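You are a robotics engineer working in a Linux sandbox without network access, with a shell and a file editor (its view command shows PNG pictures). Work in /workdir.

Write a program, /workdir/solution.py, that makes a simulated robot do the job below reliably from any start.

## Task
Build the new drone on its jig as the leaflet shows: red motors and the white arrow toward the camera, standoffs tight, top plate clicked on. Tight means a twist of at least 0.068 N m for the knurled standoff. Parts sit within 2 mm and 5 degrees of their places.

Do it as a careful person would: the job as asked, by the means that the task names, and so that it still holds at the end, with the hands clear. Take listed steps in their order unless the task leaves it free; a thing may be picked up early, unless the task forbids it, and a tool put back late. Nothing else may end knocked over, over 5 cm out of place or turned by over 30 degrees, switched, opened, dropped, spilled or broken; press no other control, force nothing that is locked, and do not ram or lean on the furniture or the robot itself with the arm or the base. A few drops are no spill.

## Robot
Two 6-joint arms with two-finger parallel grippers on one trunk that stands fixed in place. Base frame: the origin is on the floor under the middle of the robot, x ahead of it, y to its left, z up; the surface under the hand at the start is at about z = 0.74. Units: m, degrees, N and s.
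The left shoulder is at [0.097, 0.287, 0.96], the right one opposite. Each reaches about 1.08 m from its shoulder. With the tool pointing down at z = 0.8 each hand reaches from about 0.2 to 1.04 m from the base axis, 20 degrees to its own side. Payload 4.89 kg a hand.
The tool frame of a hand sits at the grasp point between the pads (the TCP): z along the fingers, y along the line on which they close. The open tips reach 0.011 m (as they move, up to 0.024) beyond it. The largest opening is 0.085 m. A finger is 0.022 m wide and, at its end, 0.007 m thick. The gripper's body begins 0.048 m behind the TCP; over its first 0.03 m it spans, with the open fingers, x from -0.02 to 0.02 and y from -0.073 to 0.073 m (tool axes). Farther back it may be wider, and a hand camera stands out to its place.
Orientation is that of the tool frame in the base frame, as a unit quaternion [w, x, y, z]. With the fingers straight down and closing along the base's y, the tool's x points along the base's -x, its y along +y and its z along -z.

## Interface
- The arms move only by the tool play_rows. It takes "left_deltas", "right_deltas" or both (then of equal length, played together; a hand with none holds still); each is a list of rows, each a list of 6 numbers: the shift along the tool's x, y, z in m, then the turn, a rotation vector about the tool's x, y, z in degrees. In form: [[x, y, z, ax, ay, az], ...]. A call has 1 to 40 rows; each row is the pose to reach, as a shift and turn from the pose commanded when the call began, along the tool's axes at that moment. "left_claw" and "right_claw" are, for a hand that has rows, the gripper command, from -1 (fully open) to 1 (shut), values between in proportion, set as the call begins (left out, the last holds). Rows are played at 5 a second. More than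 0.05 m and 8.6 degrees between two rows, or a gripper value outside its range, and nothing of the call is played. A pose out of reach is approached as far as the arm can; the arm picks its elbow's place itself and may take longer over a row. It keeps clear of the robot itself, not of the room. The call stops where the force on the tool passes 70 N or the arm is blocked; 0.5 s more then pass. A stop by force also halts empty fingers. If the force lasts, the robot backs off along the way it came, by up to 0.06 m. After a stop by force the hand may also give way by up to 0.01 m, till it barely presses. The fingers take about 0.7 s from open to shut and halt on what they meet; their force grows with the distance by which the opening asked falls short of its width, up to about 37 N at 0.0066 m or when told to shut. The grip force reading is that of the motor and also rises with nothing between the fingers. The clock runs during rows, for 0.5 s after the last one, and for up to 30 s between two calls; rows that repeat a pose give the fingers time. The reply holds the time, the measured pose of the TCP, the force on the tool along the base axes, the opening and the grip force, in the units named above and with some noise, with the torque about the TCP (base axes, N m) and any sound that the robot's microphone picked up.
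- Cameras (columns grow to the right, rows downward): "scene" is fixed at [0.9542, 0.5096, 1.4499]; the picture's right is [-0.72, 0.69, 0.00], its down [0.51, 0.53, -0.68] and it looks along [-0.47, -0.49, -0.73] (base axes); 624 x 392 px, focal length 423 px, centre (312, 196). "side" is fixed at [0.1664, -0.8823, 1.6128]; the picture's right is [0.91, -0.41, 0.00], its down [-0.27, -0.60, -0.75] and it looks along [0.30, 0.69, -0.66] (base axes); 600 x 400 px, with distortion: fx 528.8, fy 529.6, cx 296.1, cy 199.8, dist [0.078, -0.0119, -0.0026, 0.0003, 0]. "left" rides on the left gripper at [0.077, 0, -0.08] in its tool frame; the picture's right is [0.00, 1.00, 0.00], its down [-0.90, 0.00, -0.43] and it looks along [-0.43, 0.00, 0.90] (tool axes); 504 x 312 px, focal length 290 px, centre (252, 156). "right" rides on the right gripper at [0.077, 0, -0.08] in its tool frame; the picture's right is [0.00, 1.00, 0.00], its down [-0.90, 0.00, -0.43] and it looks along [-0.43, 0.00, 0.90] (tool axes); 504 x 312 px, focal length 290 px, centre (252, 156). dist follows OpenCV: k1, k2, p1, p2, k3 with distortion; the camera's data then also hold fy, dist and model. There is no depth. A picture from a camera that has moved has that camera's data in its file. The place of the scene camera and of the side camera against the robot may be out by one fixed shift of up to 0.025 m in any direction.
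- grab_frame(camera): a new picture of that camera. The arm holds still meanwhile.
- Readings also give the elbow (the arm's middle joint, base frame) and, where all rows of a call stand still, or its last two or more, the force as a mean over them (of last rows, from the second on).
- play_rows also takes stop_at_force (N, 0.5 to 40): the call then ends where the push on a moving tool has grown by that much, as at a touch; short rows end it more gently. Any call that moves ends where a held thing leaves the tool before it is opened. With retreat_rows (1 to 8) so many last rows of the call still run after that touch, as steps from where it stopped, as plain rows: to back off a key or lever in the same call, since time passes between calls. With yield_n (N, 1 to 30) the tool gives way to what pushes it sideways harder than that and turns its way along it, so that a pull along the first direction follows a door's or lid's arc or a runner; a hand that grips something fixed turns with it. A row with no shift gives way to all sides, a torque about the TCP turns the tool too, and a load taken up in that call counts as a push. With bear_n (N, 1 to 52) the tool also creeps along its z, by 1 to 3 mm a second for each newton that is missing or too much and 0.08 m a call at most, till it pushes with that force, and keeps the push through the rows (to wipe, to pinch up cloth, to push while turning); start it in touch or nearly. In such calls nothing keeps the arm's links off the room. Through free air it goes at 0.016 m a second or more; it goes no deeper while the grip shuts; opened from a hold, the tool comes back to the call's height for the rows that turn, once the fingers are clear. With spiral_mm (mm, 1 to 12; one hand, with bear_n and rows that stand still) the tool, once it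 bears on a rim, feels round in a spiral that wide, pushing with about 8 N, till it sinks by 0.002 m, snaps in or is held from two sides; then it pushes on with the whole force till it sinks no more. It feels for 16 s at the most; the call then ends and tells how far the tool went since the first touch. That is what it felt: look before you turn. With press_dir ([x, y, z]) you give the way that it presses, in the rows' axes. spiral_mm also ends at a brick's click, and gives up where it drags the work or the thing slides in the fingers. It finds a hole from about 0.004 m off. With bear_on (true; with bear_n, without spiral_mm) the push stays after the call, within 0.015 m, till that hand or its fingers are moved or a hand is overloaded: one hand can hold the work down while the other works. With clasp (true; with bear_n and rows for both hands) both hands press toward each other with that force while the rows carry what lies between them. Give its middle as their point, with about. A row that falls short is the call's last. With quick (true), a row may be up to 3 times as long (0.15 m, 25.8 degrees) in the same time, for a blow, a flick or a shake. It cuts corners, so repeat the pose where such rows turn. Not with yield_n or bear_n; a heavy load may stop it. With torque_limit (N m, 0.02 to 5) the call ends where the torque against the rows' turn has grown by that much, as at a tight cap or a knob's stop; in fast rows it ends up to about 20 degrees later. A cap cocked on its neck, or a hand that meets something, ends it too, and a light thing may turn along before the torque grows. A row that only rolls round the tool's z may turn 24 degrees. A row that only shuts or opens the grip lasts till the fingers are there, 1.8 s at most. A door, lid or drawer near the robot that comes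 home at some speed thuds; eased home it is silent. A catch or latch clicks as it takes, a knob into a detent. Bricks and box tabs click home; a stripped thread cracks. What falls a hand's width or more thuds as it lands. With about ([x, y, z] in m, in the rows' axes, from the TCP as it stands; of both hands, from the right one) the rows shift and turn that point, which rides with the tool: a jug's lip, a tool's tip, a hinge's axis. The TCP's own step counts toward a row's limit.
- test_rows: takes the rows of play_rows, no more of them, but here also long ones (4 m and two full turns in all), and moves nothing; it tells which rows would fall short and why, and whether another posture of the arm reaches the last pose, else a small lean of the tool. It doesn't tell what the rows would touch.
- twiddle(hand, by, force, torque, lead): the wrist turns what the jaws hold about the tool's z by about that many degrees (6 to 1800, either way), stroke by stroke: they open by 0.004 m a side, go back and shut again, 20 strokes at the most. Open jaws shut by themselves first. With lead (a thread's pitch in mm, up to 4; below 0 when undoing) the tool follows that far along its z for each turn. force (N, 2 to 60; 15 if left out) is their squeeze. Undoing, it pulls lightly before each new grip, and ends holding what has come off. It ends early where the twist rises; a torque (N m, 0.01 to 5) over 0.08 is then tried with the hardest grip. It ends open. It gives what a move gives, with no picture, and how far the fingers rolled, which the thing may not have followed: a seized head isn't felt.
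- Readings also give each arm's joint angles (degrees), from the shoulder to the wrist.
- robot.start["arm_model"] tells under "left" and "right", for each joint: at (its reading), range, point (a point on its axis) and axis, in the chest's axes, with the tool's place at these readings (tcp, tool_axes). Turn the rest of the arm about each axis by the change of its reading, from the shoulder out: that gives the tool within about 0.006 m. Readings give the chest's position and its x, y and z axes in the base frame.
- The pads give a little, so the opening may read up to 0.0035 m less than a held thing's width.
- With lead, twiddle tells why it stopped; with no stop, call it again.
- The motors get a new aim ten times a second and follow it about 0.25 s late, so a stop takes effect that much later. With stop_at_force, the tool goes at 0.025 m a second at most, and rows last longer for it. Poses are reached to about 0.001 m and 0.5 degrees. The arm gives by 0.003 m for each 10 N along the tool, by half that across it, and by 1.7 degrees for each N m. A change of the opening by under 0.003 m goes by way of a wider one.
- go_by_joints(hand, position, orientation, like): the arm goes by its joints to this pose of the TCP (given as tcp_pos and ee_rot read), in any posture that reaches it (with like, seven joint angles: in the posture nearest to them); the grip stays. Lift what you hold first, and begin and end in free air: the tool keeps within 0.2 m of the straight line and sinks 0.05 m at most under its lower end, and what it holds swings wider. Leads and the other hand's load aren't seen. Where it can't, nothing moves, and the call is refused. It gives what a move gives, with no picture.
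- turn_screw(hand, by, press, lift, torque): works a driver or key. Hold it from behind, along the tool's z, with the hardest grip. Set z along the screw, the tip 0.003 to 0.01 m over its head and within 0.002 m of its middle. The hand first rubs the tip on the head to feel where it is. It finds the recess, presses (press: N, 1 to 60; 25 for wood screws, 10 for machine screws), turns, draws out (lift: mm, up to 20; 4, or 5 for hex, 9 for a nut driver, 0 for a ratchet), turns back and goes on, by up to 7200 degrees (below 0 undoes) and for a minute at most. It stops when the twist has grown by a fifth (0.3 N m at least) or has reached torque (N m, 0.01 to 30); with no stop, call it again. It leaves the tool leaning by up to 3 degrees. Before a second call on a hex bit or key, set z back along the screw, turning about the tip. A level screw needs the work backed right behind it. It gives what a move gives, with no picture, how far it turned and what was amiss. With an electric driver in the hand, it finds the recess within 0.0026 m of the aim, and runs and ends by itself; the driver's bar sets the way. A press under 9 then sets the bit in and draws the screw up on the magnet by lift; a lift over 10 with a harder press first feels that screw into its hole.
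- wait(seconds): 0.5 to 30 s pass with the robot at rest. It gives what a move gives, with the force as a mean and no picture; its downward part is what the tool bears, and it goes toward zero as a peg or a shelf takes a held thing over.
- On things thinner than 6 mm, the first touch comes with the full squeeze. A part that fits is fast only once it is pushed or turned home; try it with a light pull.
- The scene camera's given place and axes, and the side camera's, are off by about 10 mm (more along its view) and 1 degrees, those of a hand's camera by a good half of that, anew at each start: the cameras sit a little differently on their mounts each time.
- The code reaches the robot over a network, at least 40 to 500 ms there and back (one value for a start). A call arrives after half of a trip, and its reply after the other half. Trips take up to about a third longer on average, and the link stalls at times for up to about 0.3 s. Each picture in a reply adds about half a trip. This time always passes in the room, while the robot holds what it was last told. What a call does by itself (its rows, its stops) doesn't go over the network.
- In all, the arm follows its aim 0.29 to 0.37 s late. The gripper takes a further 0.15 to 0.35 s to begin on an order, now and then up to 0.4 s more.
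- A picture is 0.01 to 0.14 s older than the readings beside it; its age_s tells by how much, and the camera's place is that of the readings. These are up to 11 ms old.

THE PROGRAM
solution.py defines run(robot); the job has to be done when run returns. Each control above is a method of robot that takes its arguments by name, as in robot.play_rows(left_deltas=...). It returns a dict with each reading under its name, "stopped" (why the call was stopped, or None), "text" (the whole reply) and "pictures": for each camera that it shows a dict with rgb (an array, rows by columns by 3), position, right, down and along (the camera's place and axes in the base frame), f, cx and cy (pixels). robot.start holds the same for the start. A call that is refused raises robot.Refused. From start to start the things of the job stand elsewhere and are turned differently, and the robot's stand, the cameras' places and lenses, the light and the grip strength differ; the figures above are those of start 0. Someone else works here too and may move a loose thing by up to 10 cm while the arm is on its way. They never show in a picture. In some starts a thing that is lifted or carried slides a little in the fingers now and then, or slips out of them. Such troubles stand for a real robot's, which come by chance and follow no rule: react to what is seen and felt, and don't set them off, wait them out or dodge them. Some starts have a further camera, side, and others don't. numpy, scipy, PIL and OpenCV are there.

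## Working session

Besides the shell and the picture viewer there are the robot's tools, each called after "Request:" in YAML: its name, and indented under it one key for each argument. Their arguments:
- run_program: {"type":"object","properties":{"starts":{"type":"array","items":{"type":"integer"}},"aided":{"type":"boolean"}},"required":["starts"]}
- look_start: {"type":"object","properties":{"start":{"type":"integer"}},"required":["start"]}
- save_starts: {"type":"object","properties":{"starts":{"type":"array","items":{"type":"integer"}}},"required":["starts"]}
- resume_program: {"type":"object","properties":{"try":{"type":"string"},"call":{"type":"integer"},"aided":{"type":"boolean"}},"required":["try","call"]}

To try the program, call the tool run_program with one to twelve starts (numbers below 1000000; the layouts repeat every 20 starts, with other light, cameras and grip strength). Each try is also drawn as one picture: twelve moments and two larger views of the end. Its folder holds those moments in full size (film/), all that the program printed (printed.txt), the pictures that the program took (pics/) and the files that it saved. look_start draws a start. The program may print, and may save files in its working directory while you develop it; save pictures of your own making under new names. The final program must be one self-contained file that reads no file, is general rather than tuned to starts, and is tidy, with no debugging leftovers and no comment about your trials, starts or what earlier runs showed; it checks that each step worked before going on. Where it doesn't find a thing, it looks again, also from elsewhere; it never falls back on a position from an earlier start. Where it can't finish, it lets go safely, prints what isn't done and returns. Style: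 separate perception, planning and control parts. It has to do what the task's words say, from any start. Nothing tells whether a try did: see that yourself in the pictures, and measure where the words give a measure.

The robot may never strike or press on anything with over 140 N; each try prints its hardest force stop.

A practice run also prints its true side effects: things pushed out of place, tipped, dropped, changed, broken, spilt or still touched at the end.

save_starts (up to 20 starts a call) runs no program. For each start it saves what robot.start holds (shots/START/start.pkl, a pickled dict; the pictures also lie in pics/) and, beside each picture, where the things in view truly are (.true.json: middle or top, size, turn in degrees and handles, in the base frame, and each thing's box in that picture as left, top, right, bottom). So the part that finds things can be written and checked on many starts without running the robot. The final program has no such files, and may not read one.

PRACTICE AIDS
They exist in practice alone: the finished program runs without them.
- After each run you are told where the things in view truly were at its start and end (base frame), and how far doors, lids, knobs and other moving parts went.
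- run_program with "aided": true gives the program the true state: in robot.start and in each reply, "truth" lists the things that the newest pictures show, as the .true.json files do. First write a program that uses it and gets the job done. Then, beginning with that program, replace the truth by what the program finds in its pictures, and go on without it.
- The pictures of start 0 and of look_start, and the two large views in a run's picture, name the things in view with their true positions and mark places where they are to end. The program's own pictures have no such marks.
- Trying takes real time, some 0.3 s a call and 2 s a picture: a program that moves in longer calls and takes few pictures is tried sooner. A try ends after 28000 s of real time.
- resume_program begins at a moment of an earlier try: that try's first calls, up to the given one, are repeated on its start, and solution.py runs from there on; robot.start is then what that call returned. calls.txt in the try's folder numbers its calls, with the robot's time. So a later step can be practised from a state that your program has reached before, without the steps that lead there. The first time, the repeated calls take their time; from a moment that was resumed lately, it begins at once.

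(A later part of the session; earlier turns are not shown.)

```bash
cd /workdir; cat src/b_fit.py src/b_jig.py
```

```text
# ======================================================================================
# Perception
# ======================================================================================
class View:
    """One picture of a hand's camera, with the pose of the tool when it was taken."""

    def __init__(self, picture, tool, mount, width):
        self.rgb, self.tool, self.mount = picture["rgb"], tool, mount
        self.f, self.centre = picture["f"], np.array([picture["cx"], picture["cy"]]) - 0.5
        self.size = np.array(self.rgb.shape[1::-1])
        self.fingers = finger_shape(round(width))
        smooth = cv2.GaussianBlur(self.rgb.astype(np.float32), (0, 0), 0.6)
        self.slopes = [cv2.Scharr(smooth, cv2.CV_32F, *order) / 32 for order in ((1, 0), (0, 1))]

    @property
    def camera(self):
        return self.tool @ self.mount.pose

    @property
    def balanced(self):
        """The picture without the camera's colour cast."""
        return cv2.GaussianBlur(self.rgb.astype(np.float32), (0, 0), 0.6) * np.float32(self.mount.gains)

    def in_hand(self):
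        """The same view in the tool's frame, for what the hand holds."""
        view = copy.copy(self)
        view.tool = np.eye(4)
        return view

    def project(self, points):
        p = apply(inverse(self.camera), points)
        return p[..., :2] / np.maximum(p[..., 2:], 1.0) * self.f + self.centre

    def rays(self, pixels):
        flat = (np.asarray(pixels, float) - self.centre) / self.f
        return np.concatenate([flat, np.ones_like(flat[..., :1])], -1) @ self.camera[:3, :3].T

    def on_level(self, pixels, z):
        rays, eye = self.rays(pixels), self.camera[:3, 3]
        return eye + rays * ((z - eye[2]) / rays[..., 2:])

    def shows(self, points, others=(), border=3):
        """Which points lie in the picture, not behind the fingers or the other things."""
        pixels = self.project(points)
        free = ((pixels > border) & (pixels < self.size - 1 - border)).all(-1)
        for shape, pose, margin in [(self.fingers, self.tool, 0.8)] + [(t.shape, t.pose, 0.0) for t in others]:
            if free.any():
                back = inverse(pose)
                free[free] = ~shape.hides(apply(back, points[free]), apply(back, self.camera[:3, 3]), margin)
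        return free

    def edge_maps(self):
        """For eight directions of the normal, how near each pixel is to such an edge (0 to 1)."""
        maps = []
        for angle in np.arange(8) * np.pi / 8:
            c, s = np.float32(np.cos(angle)), np.float32(np.sin(angle))
            across = np.linalg.norm(self.slopes[0] * c + self.slopes[1] * s, axis=2)
            along = np.linalg.norm(self.slopes[0] * s - self.slopes[1] * c, axis=2)
            strength = np.clip((across - 2 * along - 2) / 10, 0, 1)
            maps.append(cv2.GaussianBlur(cv2.dilate(strength, np.ones((3, 3))), (0, 0), 1.2))
        return (np.array(maps) * 255).astype(np.uint8)

    def nearest_edges(self, pixels, normals, reach):
        """For each pixel, the offset along its normal of the best edge within reach, and its strength."""
        offsets = np.arange(-reach - 0.5, reach + 0.6, 0.5)
        grid = (pixels[:, None] + offsets[None, :, None] * normals[:, None]).astype(np.float32)
        gx, gy = (cv2.remap(s, grid, None, cv2.INTER_CUBIC) for s in self.slopes)
        nx, ny = normals[:, 0, None, None], normals[:, 1, None, None]
        across, along = np.linalg.norm(gx * nx + gy * ny, axis=2), np.linalg.norm(gx * ny - gy * nx, axis=2)
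        middle = across[:, 1:-1]
        peak = (middle >= across[:, :-2]) & (middle > across[:, 2:]) & (middle > 1.5 * along[:, 1:-1])
        best = np.argmax(peak * np.sqrt(middle) * np.exp(-(offsets[1:-1] / reach) ** 2), axis=1)
        row = np.arange(len(best))
        before, at, after = (across[row, best + k] for k in range(3))
        fine = 0.25 * (after - before) / np.maximum(2 * at - before - after, 1e-6)
        return offsets[best + 1] + np.clip(fine, -0.25, 0.25), at * peak[row, best]


class Mount:
    """Where a camera sits on its hand, and the gains that take its colour cast away."""

    def __init__(self):
        self.pose, self.gains = NOMINAL_MOUNT.copy(), np.ones(3)


def visible_edges(shape, pose, view, others=()):
    """The shape's edge samples that the view shows: indices, points, pixels, normals, trust."""
    eye = apply(inverse(pose), view.camera[:3, 3])
    points, tangents, out, shown = shape.edges_from(eye)
    outside = points + 0.15 * np.c_[out[:, :2], np.abs(out[:, 2])]
    shown[shown] = ~shape.hides_own(outside[shown], shape.owner[shown], eye)
    world = apply(pose, points)
    shown[shown] = view.shows(world[shown], others)
    index = np.flatnonzero(shown)
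    world, pixels = world[index], view.project(world[index])

    def image_step(vectors):
        return view.project(world + vectors @ pose[:3, :3].T) - pixels

    along = unit(image_step(tangents[index] * 0.1))
    normals = np.c_[along[:, 1], -along[:, 0]]
    normals *= np.where(dot(normals, image_step(out[index] * 0.1)) < 0, -1, 1)[:, None]
    # The two rims of a thin plate blur into each other when they are a pixel or two apart.
    twin = np.abs(dot(image_step(shape.rows[index, 11:12] * UP), normals))
    side_shows = dot(shape.rows[index, 6:9], eye - points[index]) > 0
    trust = np.where(side_shows & (twin > 0.6) & (twin < 3), 0.25, 1.0)
    return index, world, pixels, normals, trust


def edge_equations(shape, pose, view, reach, others=()):
    """Matches the shape's edges in one view: points, pixels per mm of each, offsets, weights."""
    index, world, pixels, normals, trust = visible_edges(shape, pose, view, others)
    if not len(index):
        return index, world, world, trust, trust
    offsets, strength = view.nearest_edges(pixels, normals, reach)
    camera = view.camera
    p = apply(inverse(camera), world)
    gain = np.c_[normals, -dot(normals, p[:, :2]) / p[:, 2]] * (view.f / p[:, 2:])
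    return index, world, gain @ camera[:3, :3].T, offsets, trust * np.clip((strength - 2) / 8, 0, 1)


def pose_rows(world, gain, pivot):
    """How a shift, and a turn about the pivot, move each matched edge in the picture."""
    return np.c_[gain, np.radians(np.cross(world - pivot, gain))]


def robust(offsets, scale):
    return 1 / (1 + (offsets / scale) ** 2) ** 2


def fit_pose(shape, pose, views, reaches=(5, 4, 3, 2, 2, 2), others=(), firmness=None):
    """Moves the shape till its edges lie on those in the views.

    firmness gives, for the shifts and turns along the base axes, how far (mm, degrees) the
    first pose may be out.
    """
    first = pose
    middle = shape.rows[:, :3].mean(0)
    prior = np.diag(1 / np.square(firmness if firmness is not None else [30, 30, 30, 30, 30, 30], dtype=float))
    for reach in reaches:
        pivot = apply(pose, middle)
        found = [edge_equations(shape, pose, view, reach, others) for view in views]
        world, gain, offsets, weights = (np.concatenate([f[k] for f in found]) for k in range(1, 5))
        rows = pose_rows(world, gain, pivot)
        drift = np.r_[pivot - apply(first, middle), turn_of(pose @ inverse(first))]
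        step = np.zeros(6)
        for scale in (reach, reach / 2, reach / 3):
            weighted = rows.T * (weights * robust(offsets - rows @ step, scale))
            step = np.linalg.solve(weighted @ rows + prior + np.eye(6) * 0.02, weighted @ offsets - prior @ drift)
        pose = shifted(turned_about(pose, pivot, step[3:]), step[:3])
    return pose


def agreement(shape, pose, views, others=()):
    """The share of the shape's edges in sight that the pictures bear out, and how many are in sight."""
    found = [edge_equations(shape, pose, view, 2, others) for view in views]
    offsets, weights = (np.concatenate([f[k] for f in found]) for k in (3, 4))
    return float(np.mean(np.minimum(weights * 4, 1) * robust(offsets, 1.4))) if len(offsets) else 0.0, len(offsets)


# For each colour: ranges of hue (degrees), each with the least saturation and brightness.
COLOURS = {"red": [(335, 14, 0.4, 30)], "blue": [(205, 260, 0.36, 20)], "lime": [(66, 100, 0.45, 50)],
           "brass": [(39, 68, 0.42, 50), (33, 39, 0.58, 60)], "orange": [(18, 38, 0.68, 60)]}


def round_kernel(size):
    return cv2.getStructuringElement(cv2.MORPH_ELLIPSE, (int(size) | 1,) * 2)


def colour_mask(view, colour):
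    """The pixels of a colour. The purple spacers are joined into one patch; white is white on green."""
    picture, per_mm = view.balanced, view.f / (view.camera[2, 3] - TABLE)
    hsv = cv2.cvtColor(picture, cv2.COLOR_RGB2HSV)
    red, green, blue = cv2.split(picture)
    if colour == "purple":
        purple = np.minimum(red + 12, blue) - green
        dots = (purple - cv2.GaussianBlur(np.maximum(purple, 0), (0, 0), 4 * per_mm) > 6) & (purple > 9)
        dots &= green < cv2.GaussianBlur(green, (0, 0), 4 * per_mm) - 10
        return cv2.dilate(dots.astype(np.uint8), round_kernel(24 * per_mm))
    if colour == "white":
        least = picture.min(2)
        bright = cv2.morphologyEx(least, cv2.MORPH_TOPHAT, round_kernel(15 * per_mm)) > 0.3 * least
        return (bright & (hsv[..., 1] < 0.2) & (cv2.GaussianBlur(green - red, (0, 0), 7 * per_mm) > 5)).astype(np.uint8)
    mask = np.any([((hsv[..., 0] - low) % 360 < (high - low) % 360) & (hsv[..., 1:] > least).all(-1)
                   for low, high, *least in COLOURS[colour]], axis=0).astype(np.uint8)
    if colour != "brass":
        mask = cv2.morphologyEx(mask, cv2.MORPH_CLOSE, round_kernel(7 * per_mm))
    mask = cv2.drawContours(mask, cv2.findContours(mask, cv2.RETR_EXTERNAL, cv2.CHAIN_APPROX_SIMPLE)[0], -1, 1, -1)
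    return cv2.morphologyEx(mask, cv2.MORPH_OPEN, round_kernel(3 * per_mm))


def spots(view, colour, z, least, most):
    """The middles of the whole patches of a colour, taken to lie at height z, with an area (mm2) in the given range."""
    _, _, stats, middles = cv2.connectedComponentsWithStats(colour_mask(view, colour))
    points = view.on_level(middles[1:], z)
    depths = apply(inverse(view.camera), points)[:, 2]
    areas = stats[1:, cv2.CC_STAT_AREA] * (depths / view.f) ** 2
    whole = ((stats[1:, :2] > 0) & (stats[1:, :2] + stats[1:, 2:4] < view.size)).all(1)
    return points[whole & (depths > 0) & (areas > least) & (areas < most)]


def find_jig(view):
    """The jig's pose from its green cradle and its two red ones, or None."""
    best, best_score = None, 0.4
    reds, greens = spots(view, "red", TABLE + 27, 250, 2000), spots(view, "lime", TABLE + 27, 250, 2000)
    for (left, right), green in itertools.product(itertools.permutations(reds, 2), greens):
        across = left - right
        pose = frame((left + right) / 2 * (1, 1, 0) + UP * TABLE, np.degrees(np.arctan2(-across[0], across[1])))
        pose = pose @ frame((79, 0, 0))
        if abs(np.linalg.norm(across) - 158) < 15 and np.linalg.norm(apply(pose, (-69, 0, 27)) - green) < 12:
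            pose = fit_pose(JIG, pose, [view], (7, 5, 3, 2), firmness=(30, 30, 30, 1, 1, 10))
            score, _ = agreement(JIG, pose, [view])
            if score > best_score:
                best, best_score = frame(pose[:3, 3], yaw_of(pose)), score
    return best


def jig_as_seen(jig, view):
    """Where the jig seems to be in a view whose camera may sit well off its place; None if that is unclear."""
    shifts = itertools.product((0, -10, 10, -20, 20), (0, -10, 10, -20, 20), (0, -15, 15))
    starts = [shifted(jig, view.camera[:3, :3] @ shift) for shift in shifts]
    _, world, _, normals, _ = visible_edges(JIG, jig, view)
    sector = np.round(np.arctan2(normals[:, 1], normals[:, 0]) * 8 / np.pi).astype(int) % 8

    def likeness(start):
        column, row = np.clip(np.round(view.project(world + (start - jig)[:3, 3])), 0, view.size - 1).astype(int).T
        return view.edge_maps[sector, row, column].mean()

    for start in [jig] + sorted(starts, key=likeness, reverse=True)[:5]:
        pose = fit_pose(JIG, start, [view], (10, 7, 5, 3, 2), firmness=(20, 20, 20, 1, 1, 2))
        if agreement(JIG, pose, [view])[0] > 0.62:
            return pose
    return None


def calibrate(jig, views):
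    """Fits the jig's pose and the cameras' mounts together. Returns the jig's pose."""
    mounts = list({id(view.mount): view.mount for view in views}.values())
    hints = [jig_as_seen(jig, view) for view in views]
    slack = np.r_[100, 100, 100, 0.02, 0.02, 100, np.tile([10, 10, 10, 1, 1, 1], len(mounts))]
    for reach in (0, 3, 2, 2, 2):
        rows, offsets, weights = [], [], []
        for view, hint in zip(views, hints):
            seen = jig if reach else hint
            if seen is None:
                continue
            _, world, gain, offset, weight = edge_equations(JIG, seen, view, reach or 2)
            offset = offset + dot(gain, world - apply(jig @ inverse(seen), world))
            row, camera = np.zeros((len(world), len(slack))), view.camera
            own, first = -pose_rows(world, gain, camera[:3, 3]), 6 + 6 * mounts.index(view.mount)
            row[:, :6] = pose_rows(world, gain, jig[:3, 3])
            row[:, first:first + 6] = np.c_[own[:, :3] @ camera[:3, :3], own[:, 3:] @ camera[:3, :3]]
            rows, offsets, weights = rows + [row], offsets + [offset], weights + [weight]
        rows, offsets, weights = (np.concatenate(part) for part in (rows, offsets, weights))
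        step = np.zeros(len(slack))
        for scale in (2, 1, 0.7) if reach else (30, 8, 4, 2, 1):
            weighted = rows.T * (weights * robust(offsets - rows @ step, scale))
            step = np.linalg.solve(weighted @ rows + np.diag(slack ** -2), weighted @ offsets)
        jig = frame(jig[:3, 3] + step[:3], yaw_of(jig) + step[5])
        for mount, change in zip(mounts, step[6:].reshape(-1, 6)):
            mount.pose = mount.pose @ screw(change[:3], change[3:])
    return jig


def balance_colours(jig, views):
    """Sets the gains of the views' camera so that the jig's white block comes out grey."""
    points = apply(jig, [(x, y, SEAT) for x in range(-12, 13, 4) for y in range(-12, 13, 4)])
    pixels = [np.round(view.project(points[view.shows(points)])).astype(int) for view in views]
    colours = np.vstack([view.rgb[p[:, 1], p[:, 0]] for view, p in zip(views, pixels)]).astype(float)
    colours = colours[colours.max(1) < 250]
    if len(colours) > 20:
        white = np.median(colours, axis=0)
        views[0].mount.gains = white.mean() / white


def find_holders(jig, views):
    """Those of the jig's holders that the pictures show beside it."""
    return [Thing(shape, jig) for shape in HOLDERS if agreement(shape, jig, views)[0] > 0.2]


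def find_slopes(views, table):
    """Leaflets and other tall printed things, as boards fitted to features seen in two pictures."""
    sift, matcher, points = cv2.SIFT_create(contrastThreshold=0.02), cv2.BFMatcher(), [np.zeros((0, 3))]
    features = [(view, *sift.detectAndCompute(cv2.cvtColor(view.rgb, cv2.COLOR_RGB2GRAY), None)) for view in views]
    for (one, keys_one, looks_one), (two, keys_two, looks_two) in itertools.combinations(features, 2):
        start, base = one.camera[:3, 3], (two.camera - one.camera)[:3, 3]
        if min(len(keys_one), len(keys_two)) < 2 or not 50 < np.linalg.norm(base) < 280:
            continue
        pairs = [m for m, n in matcher.knnMatch(looks_one, looks_two, k=2) if m.distance < 0.75 * n.distance]
        a = unit(one.rays(np.reshape([keys_one[m.queryIdx].pt for m in pairs], (-1, 2))))
        b = unit(two.rays(np.reshape([keys_two[m.trainIdx].pt for m in pairs], (-1, 2))))
        normal = np.cross(a, b)
        depth = dot(np.cross(base, b), normal) / np.maximum(dot(normal, normal), 1e-9)
        sound = (np.abs(unit(normal) @ base) < 1.5) & (dot(normal, normal) > 0.02) & (depth > 100)
        points.append((start + a * depth[:, None])[sound])
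    points = np.vstack(points)
    points = np.unique(points[(points[:, 2] > table + 45) & (points[:, 2] < table + 260)].round(), axis=0)
    boards, chance = [], np.random.default_rng(0)
    while len(points) >= 25:
        trios = points[chance.integers(len(points), size=(1500, 3))]
        normals = unit(np.cross(trios[:, 1] - trios[:, 0], trios[:, 2] - trios[:, 0]))
        near = np.abs(normals @ points.T - dot(normals, trios[:, 0])[:, None]) < 2
        near &= (np.abs(np.abs(normals[:, 2]) - 0.5) < 0.12)[:, None]
        inside = near[near.sum(1).argmax()]
        if inside.sum() < 25:
            break
        boards.append(board_through(points[inside], table))
        points = points[boards[-1].distance(points) > 12]
    return boards


def board_through(points, table):
    """A leaning board that stands on the table and reaches well beyond the points on its face."""
    middle = points.mean(0)
    normal = np.linalg.svd(points - middle, full_matrices=False)[2][2]
    normal = normal * np.sign(normal[2])
    along = unit(np.cross(UP, normal))
    rise = np.cross(normal, along)
    pose = frame(middle - rise * (middle[2] - table) / rise[2])
    pose[:3, :3] = np.c_[along, rise, normal]
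    low, high = np.percentile((points - middle) @ along, (1, 99))
    width = max(high - low + 120, 2 * LEAFLET_WIDTH - (high - low))
    return Thing(Shape("leaflet", [Block((low + high) / 2, 150, width, 300, -40, 0, edges="")], skin_spacing=25), pose)
```

```bash
cd /workdir; cat src/b_parts.py src/b_scene.py src/c_kin.py
```

```text
class Kind:
    """How a sort of thing is told: a coloured patch on it, and the turn after which it looks the same."""

    def __init__(self, shape, count, colour, anchor, areas, period):
        self.shape, self.count, self.colour, self.areas, self.period = shape, count, colour, areas, period
        self.anchor = np.array(anchor, float)

    def turns(self, leaning):
        leans = [(p, r) for p in range(-24, 25, 8) for r in range(-24, 25, 8) if 0 < np.hypot(p, r) < 28] if leaning else [(0, 0)]
        return Rotation.from_euler("ZYX", [(yaw, *lean) for yaw in range(0, self.period, 4) for lean in leans], degrees=True).as_matrix()


KINDS = {kind.shape: kind for kind in (
    Kind(CAMERA_BOX, 0, "orange", (0, 0, 17), (1500, 5000), 90),
    Kind(TOP, 1, "lime", (0, 0, 20), (300, 1500), 180),
    Kind(BOTTOM, 1, "lime", (-56.5, 0, 19), (200, 1300), 360),
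    Kind(RED_ARM, 2, "red", (MOTOR, 0, 18), (250, 1500), 360),
    Kind(BLUE_ARM, 2, "blue", (MOTOR, 0, 18), (250, 1500), 360),
    Kind(CLAMP_PLATE, 1, "purple", (0, 0, 3), (1200, 4000), 90),
    Kind(CONTROLLER, 1, "white", (-0.5, 0, 10.6), (85, 260), 360),
    Kind(STANDOFF, 4, "brass", (0, 0, 12), (35, 450), 360))}


def anchors(kind, views, table):
    """Where the kind's coloured patches are, best first, by crossing the lines of sight of several views."""
    height = table + kind.anchor[2]
    sights = [(view, point, unit(point - view.camera[:3, 3])) for view in views
              for point in spots(view, kind.colour, height, *kind.areas)]
    found = []
    for view, point, ray in sights:
        options = point + np.arange(-7, 40, 1.5)[:, None] * ray / ray[2]
        support = -0.004 * np.abs(options[:, 2] - height)
        for other in views:
            misses = [np.linalg.norm(np.cross(options - p, r), axis=1) for v, p, r in sights if v is other and v is not view]
            if misses:
                support += robust(np.min(misses, axis=0), 5)
        found.append((support.max(), options[support.argmax()]))
    kept = []
    for _, point in sorted(found, key=lambda entry: -entry[0]):
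        if all(np.linalg.norm(point - other) > 7 for other in kept):
            kept.append(point)
    return kept


def best_views(point, views, count=3):
    """The views that show the point nearest and most centrally."""
    def rank(view):
        return np.linalg.norm(point - view.camera[:3, 3]) * (1 + np.abs(view.project(point) - view.centre).max() / 400)
    return sorted((view for view in views if view.shows(point[None], border=8)[0]), key=rank)[:count]


def likely_poses(kind, turns, anchor, views, table):
    """The best two of the poses that put the kind's patch at the anchor, by a quick look at the top edges."""
    places = anchor - turns @ kind.anchor
    rims = kind.shape.rows[kind.shape.rows[:, 5] > 0.5]
    rims = rims[::max(1, len(rims) // 90)]
    points = (rims[:, :3] + rims[:, 6:9] * rims[:, 9:10]) @ turns.transpose(0, 2, 1) + places[:, None]
    tangents = np.cross(UP, rims[:, 6:9]) @ turns.transpose(0, 2, 1)
    total, seen = np.zeros(len(turns)), np.zeros(len(turns))
    for view in views:
        pixels = view.project(points)
        along = view.project(points + tangents) - pixels
        sector = np.round(np.arctan2(-along[..., 0], along[..., 1]) * 8 / np.pi).astype(int) % 8
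        inside = ((pixels > 0) & (pixels < view.size - 1)).all(-1)
        column, row = np.moveaxis(np.round(np.where(inside[..., None], pixels, 0)).astype(int), -1, 0)
        total += (view.edge_maps[sector, row, column] * inside).sum(1) / 255
        seen += inside.sum(1)
    scores = total / (seen + 20) - 0.02 * np.maximum(table - 3 - points[..., 2].min(1), 0)
    poses = []
    for index in np.argsort(-scores)[:60]:
        pose = frame(places[index])
        pose[:3, :3] = turns[index]
        if scores[index] > 0.3 and len(poses) < 2 and all(gap(pose, other)[1] > 13 for other in poses):
            poses.append(pose)
    return poses


def first_guesses(kind, anchor, views, table, fixed):
    """Poses worth trying for a patch: level ones first, then leaning or lying ones."""
    if kind.shape is STANDOFF:
        ground = np.r_[anchor[:2], support_height(anchor, fixed, table)]
        yield frame(ground)
        lying = [frame(ground + UP * 5, yaw, 90) @ frame(-kind.anchor) for yaw in range(0, 180, 15)]
        yield max(lying, key=lambda pose: agreement(STANDOFF, pose, views)[0])
    else:
        for leaning in (False, True):
            yield from likely_poses(kind, kind.turns(leaning), anchor, views, table)


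def refine(shape, pose, views, reaches, others=()):
    """fit_pose for a part at rest. A standoff is too small to show a lean."""
    if shape is STANDOFF:
        return fit_pose(shape, pose, views, reaches, others, (9, 9, 0.1, 0.01, 0.01, 15 if tilt_of(pose) > 45 else 0.01))
    return fit_pose(shape, pose, views, reaches, others, (9, 9, 4, 5, 5, 9))


def brass_share(pose, views):
    """How much of a standoff's length at this pose has its colour."""
    axis = apply(pose, [(0, 0, z) for z in range(3, 22, 2)])
    shown = [(view, np.round(view.project(axis[view.shows(axis)])).astype(int)) for view in views]
    return np.concatenate([colour_mask(view, "brass")[p[:, 1], p[:, 0]] for view, p in shown] + [[0]]).mean()


def rated(shape, pose, views, others):
    """The thing at this pose, with a score for how well the views bear it out."""
    thing = Thing(shape, pose)
    thing.score, count = agreement(shape, pose, views, others)
    thing.score *= min(1, count / 30, brass_share(pose, views) / 0.6 if shape is STANDOFF else 1)
    return thing


def thing_at(kind, anchor, views, table, fixed):
    """The thing of this kind that best explains an anchor, or None."""
    views, best = best_views(anchor, views), None
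    for pose in first_guesses(kind, anchor, views, table, fixed) if views else ():
        thing = rated(kind.shape, refine(kind.shape, pose, views, (5, 3, 2, 2), fixed), views, fixed)
        if thing.score > 0.4:
            thing = rated(kind.shape, refine(kind.shape, thing.pose, views, (3, 2, 2), fixed), views, fixed)
        resting = -8 < apply(thing.pose, kind.shape.skin)[:, 2].min() - table < 32
        if resting and np.linalg.norm((apply(thing.pose, kind.anchor) - anchor) * (1, 1, 0.5)) < 16:
            best = thing if thing.score > (best.score if best else 0.45) else best
        if best and best.score > 0.76:
            break
    return best


def find_things(kinds, views, table, fixed, known):
    """Things of these kinds other than the fixed and the known ones, the clearest first."""
    def unclaimed(point, things):
        return all(thing.distance(point) > 3 for thing in things)

    found, kept = [], []
    for kind in kinds:
        for anchor in anchors(kind, views, table):
            solid = [thing for thing in fixed if kind.shape is not STANDOFF or thing.shape.name == "leaflet"]
            if all(thing.distance(anchor) > 1 for thing in solid) and unclaimed(anchor, known + [t for t in found if t.score > 0.6]):
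                found += filter(None, [thing_at(kind, anchor, views, table, fixed)])
    for thing in sorted(found, key=lambda t: -t.score + 0.3 * (t.shape is STANDOFF)):
        if unclaimed(apply(thing.pose, KINDS[thing.shape].anchor), kept):
            kept.append(thing)
    return kept


def lies(thing):
    return thing.shape is STANDOFF and tilt_of(thing.pose) > 45


def end_unevenness(pose, end, view, others):
    """How far the middle of one end of a standoff is from an evenly shaded face. Infinite where it is hidden."""
    spots = np.array([(x, y, 1) for x, y in itertools.product(np.arange(-2, 2.1, 0.5), repeat=2) if np.hypot(x, y) < 2.4])
    points = apply(pose, spots * (1, 1, end))
    if not view.shows(points, others).all():
        return np.inf
    tones = cv2.remap(view.balanced[..., :2].sum(2), view.project(points)[None].astype(np.float32), None, cv2.INTER_LINEAR)[0]
    return np.std(tones - spots @ np.linalg.lstsq(spots, tones, rcond=None)[0]) / max(tones.mean(), 1)


class Load(Thing):
    """A part in the fingers, with its pose in the tool's frame.

    One picture says little about depth and lean. These are taken from the moment of gripping,
    and changed only where a later picture shows that the part has slid.
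    """

    def __init__(self, shape, pose, view, width):
        super().__init__(shape, pose)
        self.width, self.pivot = width, UP * (tip_reach(width) - 5)
        self.score, self.pose = self.fit(pose, view.in_hand(), pinned=True)
        self.unpinned = self.fit(self.pose, view.in_hand())[1]

    def fit(self, pose, view, pinned=False):
        """The score and the pose of the fit that begins at this pose."""
        firmness = (3, 1, 0.03, 0.05, 0.05, 0.01 if self.shape is STANDOFF else 2) if pinned else (3, 1, 3, 0.3, 3, 0.3)
        pose = fit_pose(self.shape, pose, [view], (5, 4, 3, 2, 2), firmness=firmness)
        return agreement(self.shape, pose, [view])[0], pose

    def follow(self, view):
        """Corrects the pose from a new picture. Returns whether the picture bears it out."""
        view = view.in_hand()
        score, now = self.fit(self.unpinned, view)
        if score < 0.8 * self.score:
            slides = itertools.product((0, -4, 4), (0, 5), range(-14, 15, 7), [0] if self.shape is STANDOFF else range(-12, 13, 4))
            starts = [shifted(turned_about(self.unpinned, self.pivot, (0, lean, yaw)), (x, 0, z)) for x, z, lean, yaw in slides]
            _, now = max((self.fit(start, view) for start in starts), key=lambda fit: fit[0])
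        slide = now @ inverse(self.unpinned)
        kept, slid = (self.fit(pose, view, pinned=True) for pose in (self.pose, slide @ self.pose))
        sunk = (apply(slide, self.pivot) - self.pivot)[2]
        if slid[0] > kept[0] + 0.1 or not -2 < sunk < 1.3 or np.linalg.norm(turn_of(slide)) > 3.5:
            kept, self.unpinned = slid, now
        score, self.pose = kept
        return score > 0.62 * self.score


class Scene:
    """What stands where: the jig and its fixed company, the loose parts, and the parts built in."""

    def __init__(self, jig, views):
        self.jig, self.table = jig, jig[2, 3]
        self.fixed = [Thing(JIG, jig)] + find_holders(jig, views) + find_slopes(views, self.table)
        self.loose, self.built, self.last_seen = [], [], {}

    def things(self, *but):
        return [thing for thing in self.fixed + self.loose + self.built if thing not in but]

    def missing(self, shape):
        return KINDS[shape].count - sum(thing.shape is shape for thing in self.loose + self.built)

    def over_the_jig(self, thing):
        return np.abs(apply(inverse(self.jig), thing.middle)[:2]).max() < JIG.blocks[0].half[0]

    def add_found(self, shapes, views):
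        """Searches the views for things of these shapes, and keeps as many as are missing."""
        for thing in find_things([KINDS[shape] for shape in shapes], views, self.table, self.fixed + self.built, self.loose + self.built):
            if thing.shape is CAMERA_BOX:
                self.fixed.append(thing)
            elif self.missing(thing.shape) > 0:
                self.loose.append(thing)

    def measure(self, thing, views):
        """Corrects a loose thing's pose from close views. Returns whether it is there; if not, it is sought in them."""
        others = self.things(thing)
        seen = rated(thing.shape, refine(thing.shape, thing.pose, views, (8, 5, 3, 2, 2, 2), others), views, others)
        self.last_seen[thing.shape] = thing.middle
        if seen.score < 0.6:
            found = find_things([KINDS[thing.shape]], views, self.table, self.fixed + self.built, [t for t in others if t not in self.fixed])
            if seen.score < 0.45 or (found and found[0].score > seen.score + 0.1):
                self.loose.remove(thing)
                self.loose += found[:1]
                return False
        thing.pose = seen.pose
        return True

    def track_frame(self, views):
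        """Corrects the pose of the plates that carry the other parts; they have some play in the jig."""
        for plate in self.built:
            if plate.shape in (BOTTOM, CLAMP_PLATE):
                others = self.things(plate)
                pose = fit_pose(plate.shape, plate.pose, views, (3, 2, 2), others, (0.3, 0.3, 0.3, 0.05, 0.05, 0.3))
                score, count = agreement(plate.shape, pose, views, others)
                if score > 0.5 and count > 100:
                    plate.pose = pose


# ======================================================================================
# Planning
# ======================================================================================
DOWN = frame(pitch=180)


class Kinematics:
    """An arm's joints, from the model that the robot gives."""

    def __init__(self, model, readings, tool):
        chest, axes = np.array(readings["chest position"]), np.array(readings["chest axes"])
        used = np.linalg.norm(model["axis"], axis=1) > 0.5
        self.rest, self.limits = np.array(model["at"])[used], np.array(model["range"])[used]
        self.points = (np.array(model["point"])[used] @ axes + chest) * 1000
        self.axes = unit(np.array(model["axis"])[used] @ axes)
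        self.tool = tool

    def forward(self, joints):
        """The tool's pose, and a point and the direction of each joint's axis."""
        chain, points, axes = np.eye(4), [], []
        for point, axis, change in zip(self.points, self.axes, np.radians(joints - self.rest)):
            points.append(apply(chain, point))
            axes.append(chain[:3, :3] @ axis)
            step = np.eye(4)
            step[:3, :3] = cv2.Rodrigues(axis * change)[0]
            step[:3, 3] = point - step[:3, :3] @ point
            chain = chain @ step
        return chain @ self.tool, np.array(points), np.array(axes)

    def solve(self, pose, margin=0.0):
        """The joint angles that reach the pose in the arm's usual posture, or None."""
        def bearing(tool):
            return np.degrees(np.arctan2(*(tool[:2, 3] - self.points[0, :2])[::-1]))

        joints, swing = self.rest.copy(), wrap(bearing(pose) - bearing(self.tool))
        joints[0] += swing * self.axes[0, 2]
        joints[-1] += wrap(yaw_of(pose) - yaw_of(self.tool) - swing) * self.axes[-1, 2]
        for _ in range(25):
            tool, points, axes = self.forward(joints)
            error = np.r_[(pose - tool)[:3, 3] / 300, cv2.Rodrigues(pose[:3, :3] @ tool[:3, :3].T)[0].ravel()]
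            if np.abs(error).max() < 1e-4:
                joints[-1] = wrap(joints[-1])
                inside = (joints > self.limits[:, 0] + margin) & (joints < self.limits[:, 1] - margin)
                return joints if inside.all() else None
            slopes = np.c_[np.cross(axes, tool[:3, 3] - points) / 300, axes].T
            step = np.linalg.solve(slopes.T @ slopes + 1e-5 * np.eye(6), slopes.T @ error)
            joints += np.degrees(step * min(1, 0.4 / np.abs(step).max()))
        return None

    def path(self, waypoints, step):
        """Rows along straight lines between the waypoints, within the limits of one row."""
        poses = []
        for a, b in zip(waypoints, waypoints[1:]):
            if max(gap(a, b)) < 1e-3:
                continue
            start, end = self.solve(a, -3), self.solve(b, -3)
            if start is None or end is None:
                raise Trouble("a pose is out of the arm's reach")
            shares = np.linspace(0, 1, 13)
            turning = [a] + [self.forward(start + (end - start) * share)[0] for share in shares[1:-1]] + [b]
            turn = max(gap(p, q)[1] for p, q in zip(turning, turning[1:])) * 12
            count = int(max(1, np.ceil(gap(a, b)[0] / step), np.ceil(turn / 8.3)))
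            for share in np.arange(1, count + 1) / count:
                pose = self.forward(start + (end - start) * share)[0] if share < 1 else b.copy()
                pose[:3, 3] = a[:3, 3] + (b - a)[:3, 3] * share
                poses.append(pose)
        return poses or list(waypoints[-1:])


def looking_at(point, distance, yaw, slant, mount=NOMINAL_MOUNT):
    """The tool pose whose camera sees the point from this distance, slant degrees off plumb."""
    tool = frame(yaw=yaw) @ frame(pitch=25.5 - slant) @ DOWN
    camera = tool @ mount
    return shifted(tool, np.asarray(point) - distance * camera[:3, 2] - camera[:3, 3])
```

```bash
cd /workdir; cat src/c_plan.py src/d_control.py
```

```text
SPREAD = 9.0


class Grip:
    """A way to hold a shape: where the finger tips are on it, the tool's yaw, pitch and spin, and the width there.

    The fingers come down at the first of the openings, and let go at the second.
    """

    def __init__(self, tips, yaw, width, pitch=0.0, cost=0.0, release=SPREAD, spin=0.0):
        self.pose = frame(tips, yaw, pitch) @ DOWN @ frame((0, 0, -tip_reach(width)), spin)
        self.tips, self.yaw, self.width, self.cost = np.array(tips, float), yaw, width, cost
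        self.openings = width + SPREAD, width + release


def variants(grips, slide):
    """The grips, and for cramped places the same with the fingers slid aside or leaning."""
    return grips + [Grip(grip.tips + apply(frame(yaw=grip.yaw), offset), grip.yaw, grip.width, pitch, grip.cost + cost)
                    for grip in grips for side in (-1, 1)
                    for offset, pitch, cost in (((side * slide, 0, 0), 0, 2), ((0, 0, 3.5), side * 20, 3))]


def slanted_grip(yaw, slant):
    """Takes a lying standoff with the corner of the pads, so that the hand can also stand it up."""
    corner = np.array([3.7, 0, 4 + 22 * np.sin(np.radians(slant))])
    return Grip(corner - apply(frame(pitch=-slant), (11, 0, 0)), yaw, 9.9, slant if yaw else -slant)


# The grips with which a part is built in leave its holes in sight of the camera. The others only serve to shift it.
ARM_GRIPS = [Grip((MOTOR - 5, 0, 8), 0, 27.6), Grip((MOTOR - 5, 0, 12), 0, 27.6, cost=0.5)]
GRIPS = {BOTTOM: [Grip((-56.5, 0, 9.5), 180, 21.8)], RED_ARM: ARM_GRIPS, BLUE_ARM: ARM_GRIPS,
         CLAMP_PLATE: [Grip((0, 0, 7.5), yaw, 31.1, release=4) for yaw in range(45, 360, 90)],
         STANDOFF: [Grip((0, 0, 14.5), yaw, 9.9) for yaw in range(0, 360, 20)],
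         CONTROLLER: [Grip((0, 0, 2.5), yaw, 28) for yaw in range(0, 360, 90)],
         TOP: [Grip((0, 0, 11), yaw, 24) for yaw in (0, 180)]}
ARM_SHIFTING_GRIPS = variants([Grip((MOTOR, 0, 11), yaw, 27.6) for yaw in range(0, 360, 30)], 6)
SHIFTING_GRIPS = {BOTTOM: variants(GRIPS[BOTTOM] + [Grip((-56.5, 0, 9.5), 0, 21.8, cost=1)], 8),
                  RED_ARM: ARM_SHIFTING_GRIPS, BLUE_ARM: ARM_SHIFTING_GRIPS, CLAMP_PLATE: variants(GRIPS[CLAMP_PLATE], 6),
                  STANDOFF: variants(GRIPS[STANDOFF], 7), CONTROLLER: variants(GRIPS[CONTROLLER], 12),
                  TOP: variants(GRIPS[TOP] + [Grip((0, 0, 11), yaw, 30, cost=1) for yaw in (90, 270)], 10)}
RAISING_GRIPS = [slanted_grip(0, 40), slanted_grip(180, 57)]
LYING_GRIPS = ([Grip((2.7, 0, z), 0, 9.9, -90, abs(z - 12) / 8, spin=spin) for z in (12, 6, 18, 0, 24) for spin in (0, 180)]
               + [Grip((2.7, y, 11.8), 0, 23.6, -90, 2 + abs(y) / 8, spin=spin) for y in (0, 7, -7) for spin in (90, -90)])


class Step:
    """A step of the leaflet.

    The part goes to a place given in the frame of the plate that carries it, turned by any multiple
    of period. key is the point of it that has to be aimed, and entry the height from which
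    that point can meet something. It is home at less than home over the place, under this push.
    """

    def __init__(self, shape, base, place, period, entry, push, key=(0, 0, 0), home=1.5):
        self.shape, self.base, self.place, self.period = shape, base, place, period
        self.entry, self.push, self.key, self.home = entry, push, np.array(key, float), home

    def goals(self, scene):
        base = next((thing.pose for thing in scene.built if thing.shape is self.base), scene.jig)
        quarters = round(wrap(yaw_of(scene.jig) - yaw_of(base)) / 90)
        origin = level(base, scene.table) @ frame(yaw=90 * quarters)
        return [origin @ self.place @ frame(yaw=yaw) for yaw in range(0, 360, self.period)]

    def error(self, scene, pose):
        """How far a part at this pose is from its place: sideways and upward at its key point, and by what angle."""
        goal = min(self.goals(scene), key=lambda goal: gap(goal, pose)[1])
        miss = apply(pose, self.key) - apply(goal, self.key)
        return np.hypot(*miss[:2]), miss[2], tilt_of(pose) if self.shape is STANDOFF else gap(goal, pose)[1]


STEPS = ([Step(BOTTOM, JIG, frame((0, 0, 24)), 360, 8, 4, home=2.5)]
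         + [Step(shape, BOTTOM, frame((0, 0, 27), yaw), 360, 15, 3, key=(STUD_HOLE, 0, 0), home=2.5)
            for shape, yaw in ((RED_ARM, 135), (RED_ARM, -135), (BLUE_ARM, 45), (BLUE_ARM, -45))]
         + [Step(CLAMP_PLATE, BOTTOM, frame((0, 0, 31)), 90, 11, 5)]
         + [Step(STANDOFF, BOTTOM, frame((sx * STUD, sy * STUD, 33.5)), 20, 10, 5, home=4.2) for sx, sy in CORNERS]
         + [Step(CONTROLLER, CLAMP_PLATE, frame((0, 0, 35.5)), 360, 12, 5), Step(TOP, BOTTOM, frame((0, 0, 51.5)), 180, 8, 6)])


def distance_between(one, two):
    """The least distance between two things; only roughly where it is more than 25."""
    far = np.linalg.norm(one.middle - two.middle) - one.shape.radius - two.shape.radius
    least = max(far, 25)
    for a, b in ((one, two), (two, one)) if far < 25 else ():
        points = apply(inverse(b.pose) @ a.pose, a.shape.skin)
        points = points[b.shape.bounds.distance(points) < least]
        if len(points):
            least = min(least, b.shape.distance(points).min())
    return least


def hand_things(tool, opening):
    return [Thing(finger_shape(round(opening)), tool), Thing(WRIST, tool)]


def clearance(moving, things):
    return min(distance_between(a, b) for a in moving for b in things)


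def lowest(things):
    return min(apply(thing.pose, thing.shape.skin)[:, 2].min() for thing in things)


def room(tool, opening, things, table):
    """How near the hand comes to the things on its way down to this pose. The wrist needs more than the fingers."""
    fingers, wrist = hand_things(tool, opening)
    if lowest([fingers]) < table + 0.3 or lowest([wrist]) < table + 10:
        return -1.0
    return min(min(clearance([fingers], things), clearance([wrist], things) - 8)
               for back in (0, 20, 45) for fingers, wrist in [hand_things(tool @ frame((0, 0, -back)), opening)])


def reaches(arm, tool, scene, margin=8):
    """Whether the arm gets to the pose with its joints clear of the table and the things."""
    joints = arm.solve(tool, margin)
    if joints is None:
        return False
    points = arm.forward(joints)[1][2:5]
    return points[:, 2].min() > scene.table + 110 and all(thing.distance(points).min() > 90 for thing in scene.fixed)


Move = collections.namedtuple("Move", "hand thing grip goal")


def best_move(scene, hands, things, grips, goals, ignore=()):
    """The best way to take one of the things to one of the goals (or just to grip it, with a goal of None), or None."""
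    known = {}

    def once(function, pose, *key):
        key = (np.round(pose, 1).tobytes(), *key)
        if key not in known:
            known[key] = function()
        return known[key]

    def tools(move):
        return [pose @ move.grip.pose for pose in (move.thing.pose, move.goal) if pose is not None]

    def effort(move):
        yaws = [yaw_of(DOWN)] + [yaw_of(tool) for tool in tools(move)]
        across = abs(move.thing.middle[1] - move.hand.arm.points[0, 1])
        return move.grip.cost + np.abs(wrap(np.diff(yaws))) @ (1 / 120, 1 / 200)[:len(yaws) - 1] + across / 300 + move.thing.trouble[move.grip]

    def space(move):
        others = scene.things(move.thing, *ignore)
        for tool in tools(move):
            if not once(lambda: all(reaches(move.hand.arm, raised(tool, z), scene) for z in (0, 50)), tool, move.hand):
                return -1.0
        return min(once(lambda: room(tool, opening, others, scene.table), tool, move.thing)
                   for tool, opening in zip(tools(move), move.grip.openings))

    best, best_space = None, 1.0
    moves = [move for move in map(Move._make, itertools.product(hands, things, grips, goals)) if move.thing.trouble[move.grip] < 3]
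    for move in sorted(moves, key=effort):
        if space(move) > best_space + 0.5:
            best, best_space = move, space(move)
            if best_space > 6:
                break
    return best


def free_places(scene, thing, lean, height):
    """Poses on the mat in which a thing, leaning by this angle, has plenty of space round it; the handiest first."""
    origin, cell = apply(scene.jig, (-400, -500, 0))[:2], 4.0

    def cells(points):
        return np.clip((points[..., :2] - origin) / cell, 0, 249).astype(int)

    vacant = np.ones((250, 250), np.uint8)
    for other in scene.things(thing):
        vacant[tuple(cells(apply(other.pose, other.shape.skin)).T)] = 0
    field = cv2.distanceTransform(cv2.erode(vacant, np.ones((3, 3))), cv2.DIST_L2, 5) * cell
    spots = apply(scene.jig, [(x, y, height) for x in range(-200, 101, 15) for y in range(-270, 271, 15)])
    found = []
    for yaw in range(0, 360, 30):
        pose = frame(yaw=yaw, pitch=lean)
        pose = shifted(pose, -apply(pose, thing.shape.middle) * (1, 1, 0))
        outline = apply(pose, thing.shape.skin[::5])
        space = field[tuple(cells(spots[:, None] + outline).T)].min(0)
        inside = (np.abs(apply(inverse(scene.jig), spots[:, None] + outline)[..., :2] + (45, 0)) < (185, 295)).all((1, 2))
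        way = np.linalg.norm(spots - thing.middle, axis=1) / 25 + abs(wrap(yaw - yaw_of(thing.pose))) / 60
        cost = np.where(inside & (space > 10), way - np.minimum(space, 36), np.inf)
        for _ in range(4):
            if np.isfinite(cost.min()):
                found.append((cost.min(), shifted(pose, spots[cost.argmin()])))
                cost[np.linalg.norm(spots - spots[cost.argmin()], axis=1) < 50] = np.inf
    return [pose for _, pose in sorted(found, key=lambda entry: entry[0])]


def plan_shift(scene, hands, thing, goals, may_raise=False):
    """A move that puts the thing on a free place from which it can go on to one of the goals, or None.

    A lying standoff is stood up if it may be; else it is laid where that can be done whichever end is its top.
    """
    if lies(thing):
        ways = [(RAISING_GRIPS, 7, 0.6)] * may_raise + [(LYING_GRIPS, 90, 4.9)]
    else:
        ways = [(SHIFTING_GRIPS[thing.shape], 0, 0)]
    for grips, lean, height in ways:
        first = best_move(scene, hands, [thing], grips, [None])
        for place in free_places(scene, thing, lean, height) if first else ():
            move = best_move(scene, [first.hand], [thing], [first.grip], [place])
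            if lean == 90:
                onward = [(pose, RAISING_GRIPS, [None]) for pose in (place, other_way_round(place))]
            else:
                onward = [(level(place), GRIPS[thing.shape], goals)]
            if move and all(best_move(scene, hands, [Thing(thing.shape, pose)], *rest, [thing]) for pose, *rest in onward):
                return move
    return None


def in_the_way(scene, hands, things, goals):
    """The loose things that keep the hands from taking one of the things to a goal."""
    move = best_move(scene, hands, things, GRIPS[things[0].shape], goals, scene.loose)
    tools = [pose @ move.grip.pose for pose in (move.thing.pose, move.goal)] if move else []
    return [other for other in scene.loose
            if any(other is not move.thing and room(tool, move.grip.width + SPREAD, [other], scene.table) < 3 for tool in tools)]


def other_way_round(pose):
    """A standoff's pose with its ends changed."""
    return pose @ frame((0, 0, 2 * STANDOFF.middle[2]), roll=180)


def plan_route(arm, start, goal, opening, load, scene):
    """Waypoints from start to goal, as low as is safe, or None. load is what the hand holds, if anything."""
    def at(pose, z):
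        return raised(pose, max(0.0, z - pose[2, 3]))

    def spare(pose):
        moving = hand_things(pose, opening) + ([Thing(load.shape, pose @ load.pose)] if load else [])
        return min(clearance(moving, things), lowest(moving) - scene.table - 36)

    things, hub, base = scene.things(), apply(scene.jig, (-80, 0, 0)), min(start[2, 3], goal[2, 3])
    for by_hub, z in itertools.product((False, True), base + np.array([0, 15, 30, 50, 80, 120, 180])):
        turning = [at(shifted(pose, np.r_[hub[:2] - pose[:2, 3], 0]), z) for pose in (start, goal)] if by_hub else []
        waypoints = [at(start, z)] + turning + [at(goal, z)]
        if all(arm.solve(pose, -1) is not None for pose in waypoints):
            needed = min(12, spare(waypoints[0]) - 1, spare(waypoints[-1]) - 1)
            if needed > 6 and all(spare(pose) > needed for pose in arm.path(waypoints, 15)):
                return waypoints + [goal]
    return None


# ======================================================================================
# Control
# ======================================================================================
TWIST, THREAD_PITCH = 0.075, 0.5


class Trouble(Exception):
    """A step did not go as planned."""


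class Link:
    """The robot's calls, the newest readings, and the sounds heard."""

    def __init__(self, robot):
        self.robot, self.readings, self.sounds = robot, robot.start, []

    @property
    def time(self):
        return self.readings["time"]

    def call(self, name, **arguments):
        try:
            reply = getattr(self.robot, name)(**arguments)
        except self.robot.Refused as refusal:
            raise Trouble(f"{name} was refused: {refusal}")
        if "time" in reply:
            self.readings = reply
        self.sounds += [line for line in reply["text"].splitlines() if line.startswith("heard")]
        return reply


class Hand:
    """One arm with its gripper and camera."""

    def __init__(self, link, side):
        self.link, self.side = link, side
        self.arm = Kinematics(link.readings["arm_model"][side], link.readings, self.pose)
        self.mount = Mount()
        self.load = None

    def reading(self, name):
        return np.array(self.link.readings[f"{self.side}_{name}"], float)

    @property
    def pose(self):
        pose = frame(self.reading("tcp_pos") * 1000)
        pose[:3, :3] = Rotation.from_quat(np.roll(self.reading("ee_rot"), -1)).as_matrix()
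        return pose

    @property
    def width(self):
        return float(self.reading("width")) * 1000

    @property
    def holds(self):
        return self.load is not None and self.width > self.load.width * 0.6

    def play(self, poses, opening=None, **options):
        """Leads the tool through the poses. Returns the reply of the last call made."""
        if opening is not None:
            options[f"{self.side}_claw"] = claw_command(opening)
        start = self.pose
        while True:
            steps = [inverse(start) @ pose for pose in poses[:40]]
            turns = [turn_of(step) for step in steps]
            count = next((k for k, turn in enumerate(turns) if np.linalg.norm(turn) > 165), len(steps))
            rows = [[*(step[:3, 3] / 1000), *turn] for step, turn in zip(steps[:count], turns)]
            reply = self.link.call("play_rows", **{f"{self.side}_deltas": np.round(rows, 6).tolist()}, **options)
            start, poses = poses[count - 1], poses[count:]
            if reply["stopped"] or not poses:
                return reply

    def travel(self, waypoints, opening=None, settle=0, step=45):
        """Goes through free air along straight lines, turning the way that the wrist's range allows."""
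        poses = self.arm.path([self.pose] + list(waypoints), step)
        reply = self.play(poses + poses[-1:] * settle, opening)
        if reply["stopped"] or gap(self.pose, poses[-1])[0] > 14:
            raise Trouble(f"the {self.side} hand stopped on its way: {reply['stopped'] or 'out of reach'}")

    def risen(self, height):
        """The pose this much higher, or as high as the arm reaches."""
        poses = (raised(self.pose, max(height, 0) * share) for share in (1, 0.8, 0.6, 0.4, 0.2))
        return next((pose for pose in poses if self.arm.solve(pose, 2) is not None), self.pose)

    def settle(self, goal, point=(0, 0, 0), within=0.5, tries=6):
        """Corrects the tool's pose by its readings till a point that rides with it is at its goal. Returns the miss."""
        for attempt in range(tries + 1):
            miss = apply(goal, point) - apply(self.pose, point)
            turn = turn_of(goal @ inverse(self.pose))
            if attempt == tries or (np.linalg.norm(miss * (1, 1, 0.6)) < within + 0.08 * attempt and np.linalg.norm(turn) < 0.7):
                return miss
            pose = turned_about(self.pose, apply(self.pose, point), turn * (np.linalg.norm(turn) > 0.55))
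            self.play([shifted(pose, miss * (1.0 if np.linalg.norm(miss) > 1.5 else 0.65))])

    def feel(self, shift, force=3.0, step=1.0, **options):
        """Moves slowly by a shift (base axes) till it meets something. Returns whether it did."""
        count = max(1, int(np.ceil(np.linalg.norm(shift) / step)))
        poses = [shifted(self.pose, np.multiply(shift, k / count)) for k in range(1, count + 1)]
        return bool(self.play(poses, stop_at_force=force, **options)["stopped"])

    def hold(self, opening=None, rows=2, **options):
        return self.play([self.pose] * rows, opening, **options)

    def press(self, force, shift=(0, 0, 0), **options):
        """Bears down with a force, while it moves sideways by a shift."""
        down = -UP @ self.pose[:3, :3]
        poses = [shifted(self.pose, np.multiply(shift, share)) for share in (0.5, 1, 1, 1)]
        self.play(poses, bear_n=force, press_dir=down.tolist(), **options)

    def roll(self, angle, twist):
        """Turns slowly about the tool's axis till the twist has grown by this much. Returns whether it did."""
        poses = [self.pose @ frame(yaw=turn) for turn in np.arange(1.5, angle, 1.5)]
        return "torque" in (self.play(poses, torque_limit=twist)["stopped"] or "")

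    def tighten(self):
        """Runs down the standoff between the open fingers, till slow strokes with the hardest grip meet the twist and more."""
        for _ in range(4):
            reply = self.link.call("twiddle", hand=self.side, by=1800, force=15, torque=TWIST + 0.01, lead=THREAD_PITCH)
            if "on nothing" in (reply["stopped"] or ""):
                raise Trouble("the standoff has left the fingers")
            home, opening = self.pose, self.width
            back = next((turn for turn in (40, 80) if all(self.arm.solve(home @ frame(yaw=end - turn), 3) is not None for end in (0, 80))), 0)
            self.travel([home @ frame(yaw=-back)])
            self.settle(home @ frame(yaw=-back), tries=2)
            self.hold(0)
            tight = self.roll(45, TWIST)
            if tight:
                self.roll(36, 0.06)
            self.hold(opening)
            self.travel([home])
            if tight:
                return
            self.settle(home, tries=2)
        raise Trouble("the standoff does not get tight")

    def view(self):
        picture = self.link.call("grab_frame", camera=self.side)["pictures"][self.side]
        return View(picture, self.pose, self.mount, self.width)


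def claw_command(opening):
    return float(np.clip(1 - opening / 42.5, -1, 1))
```

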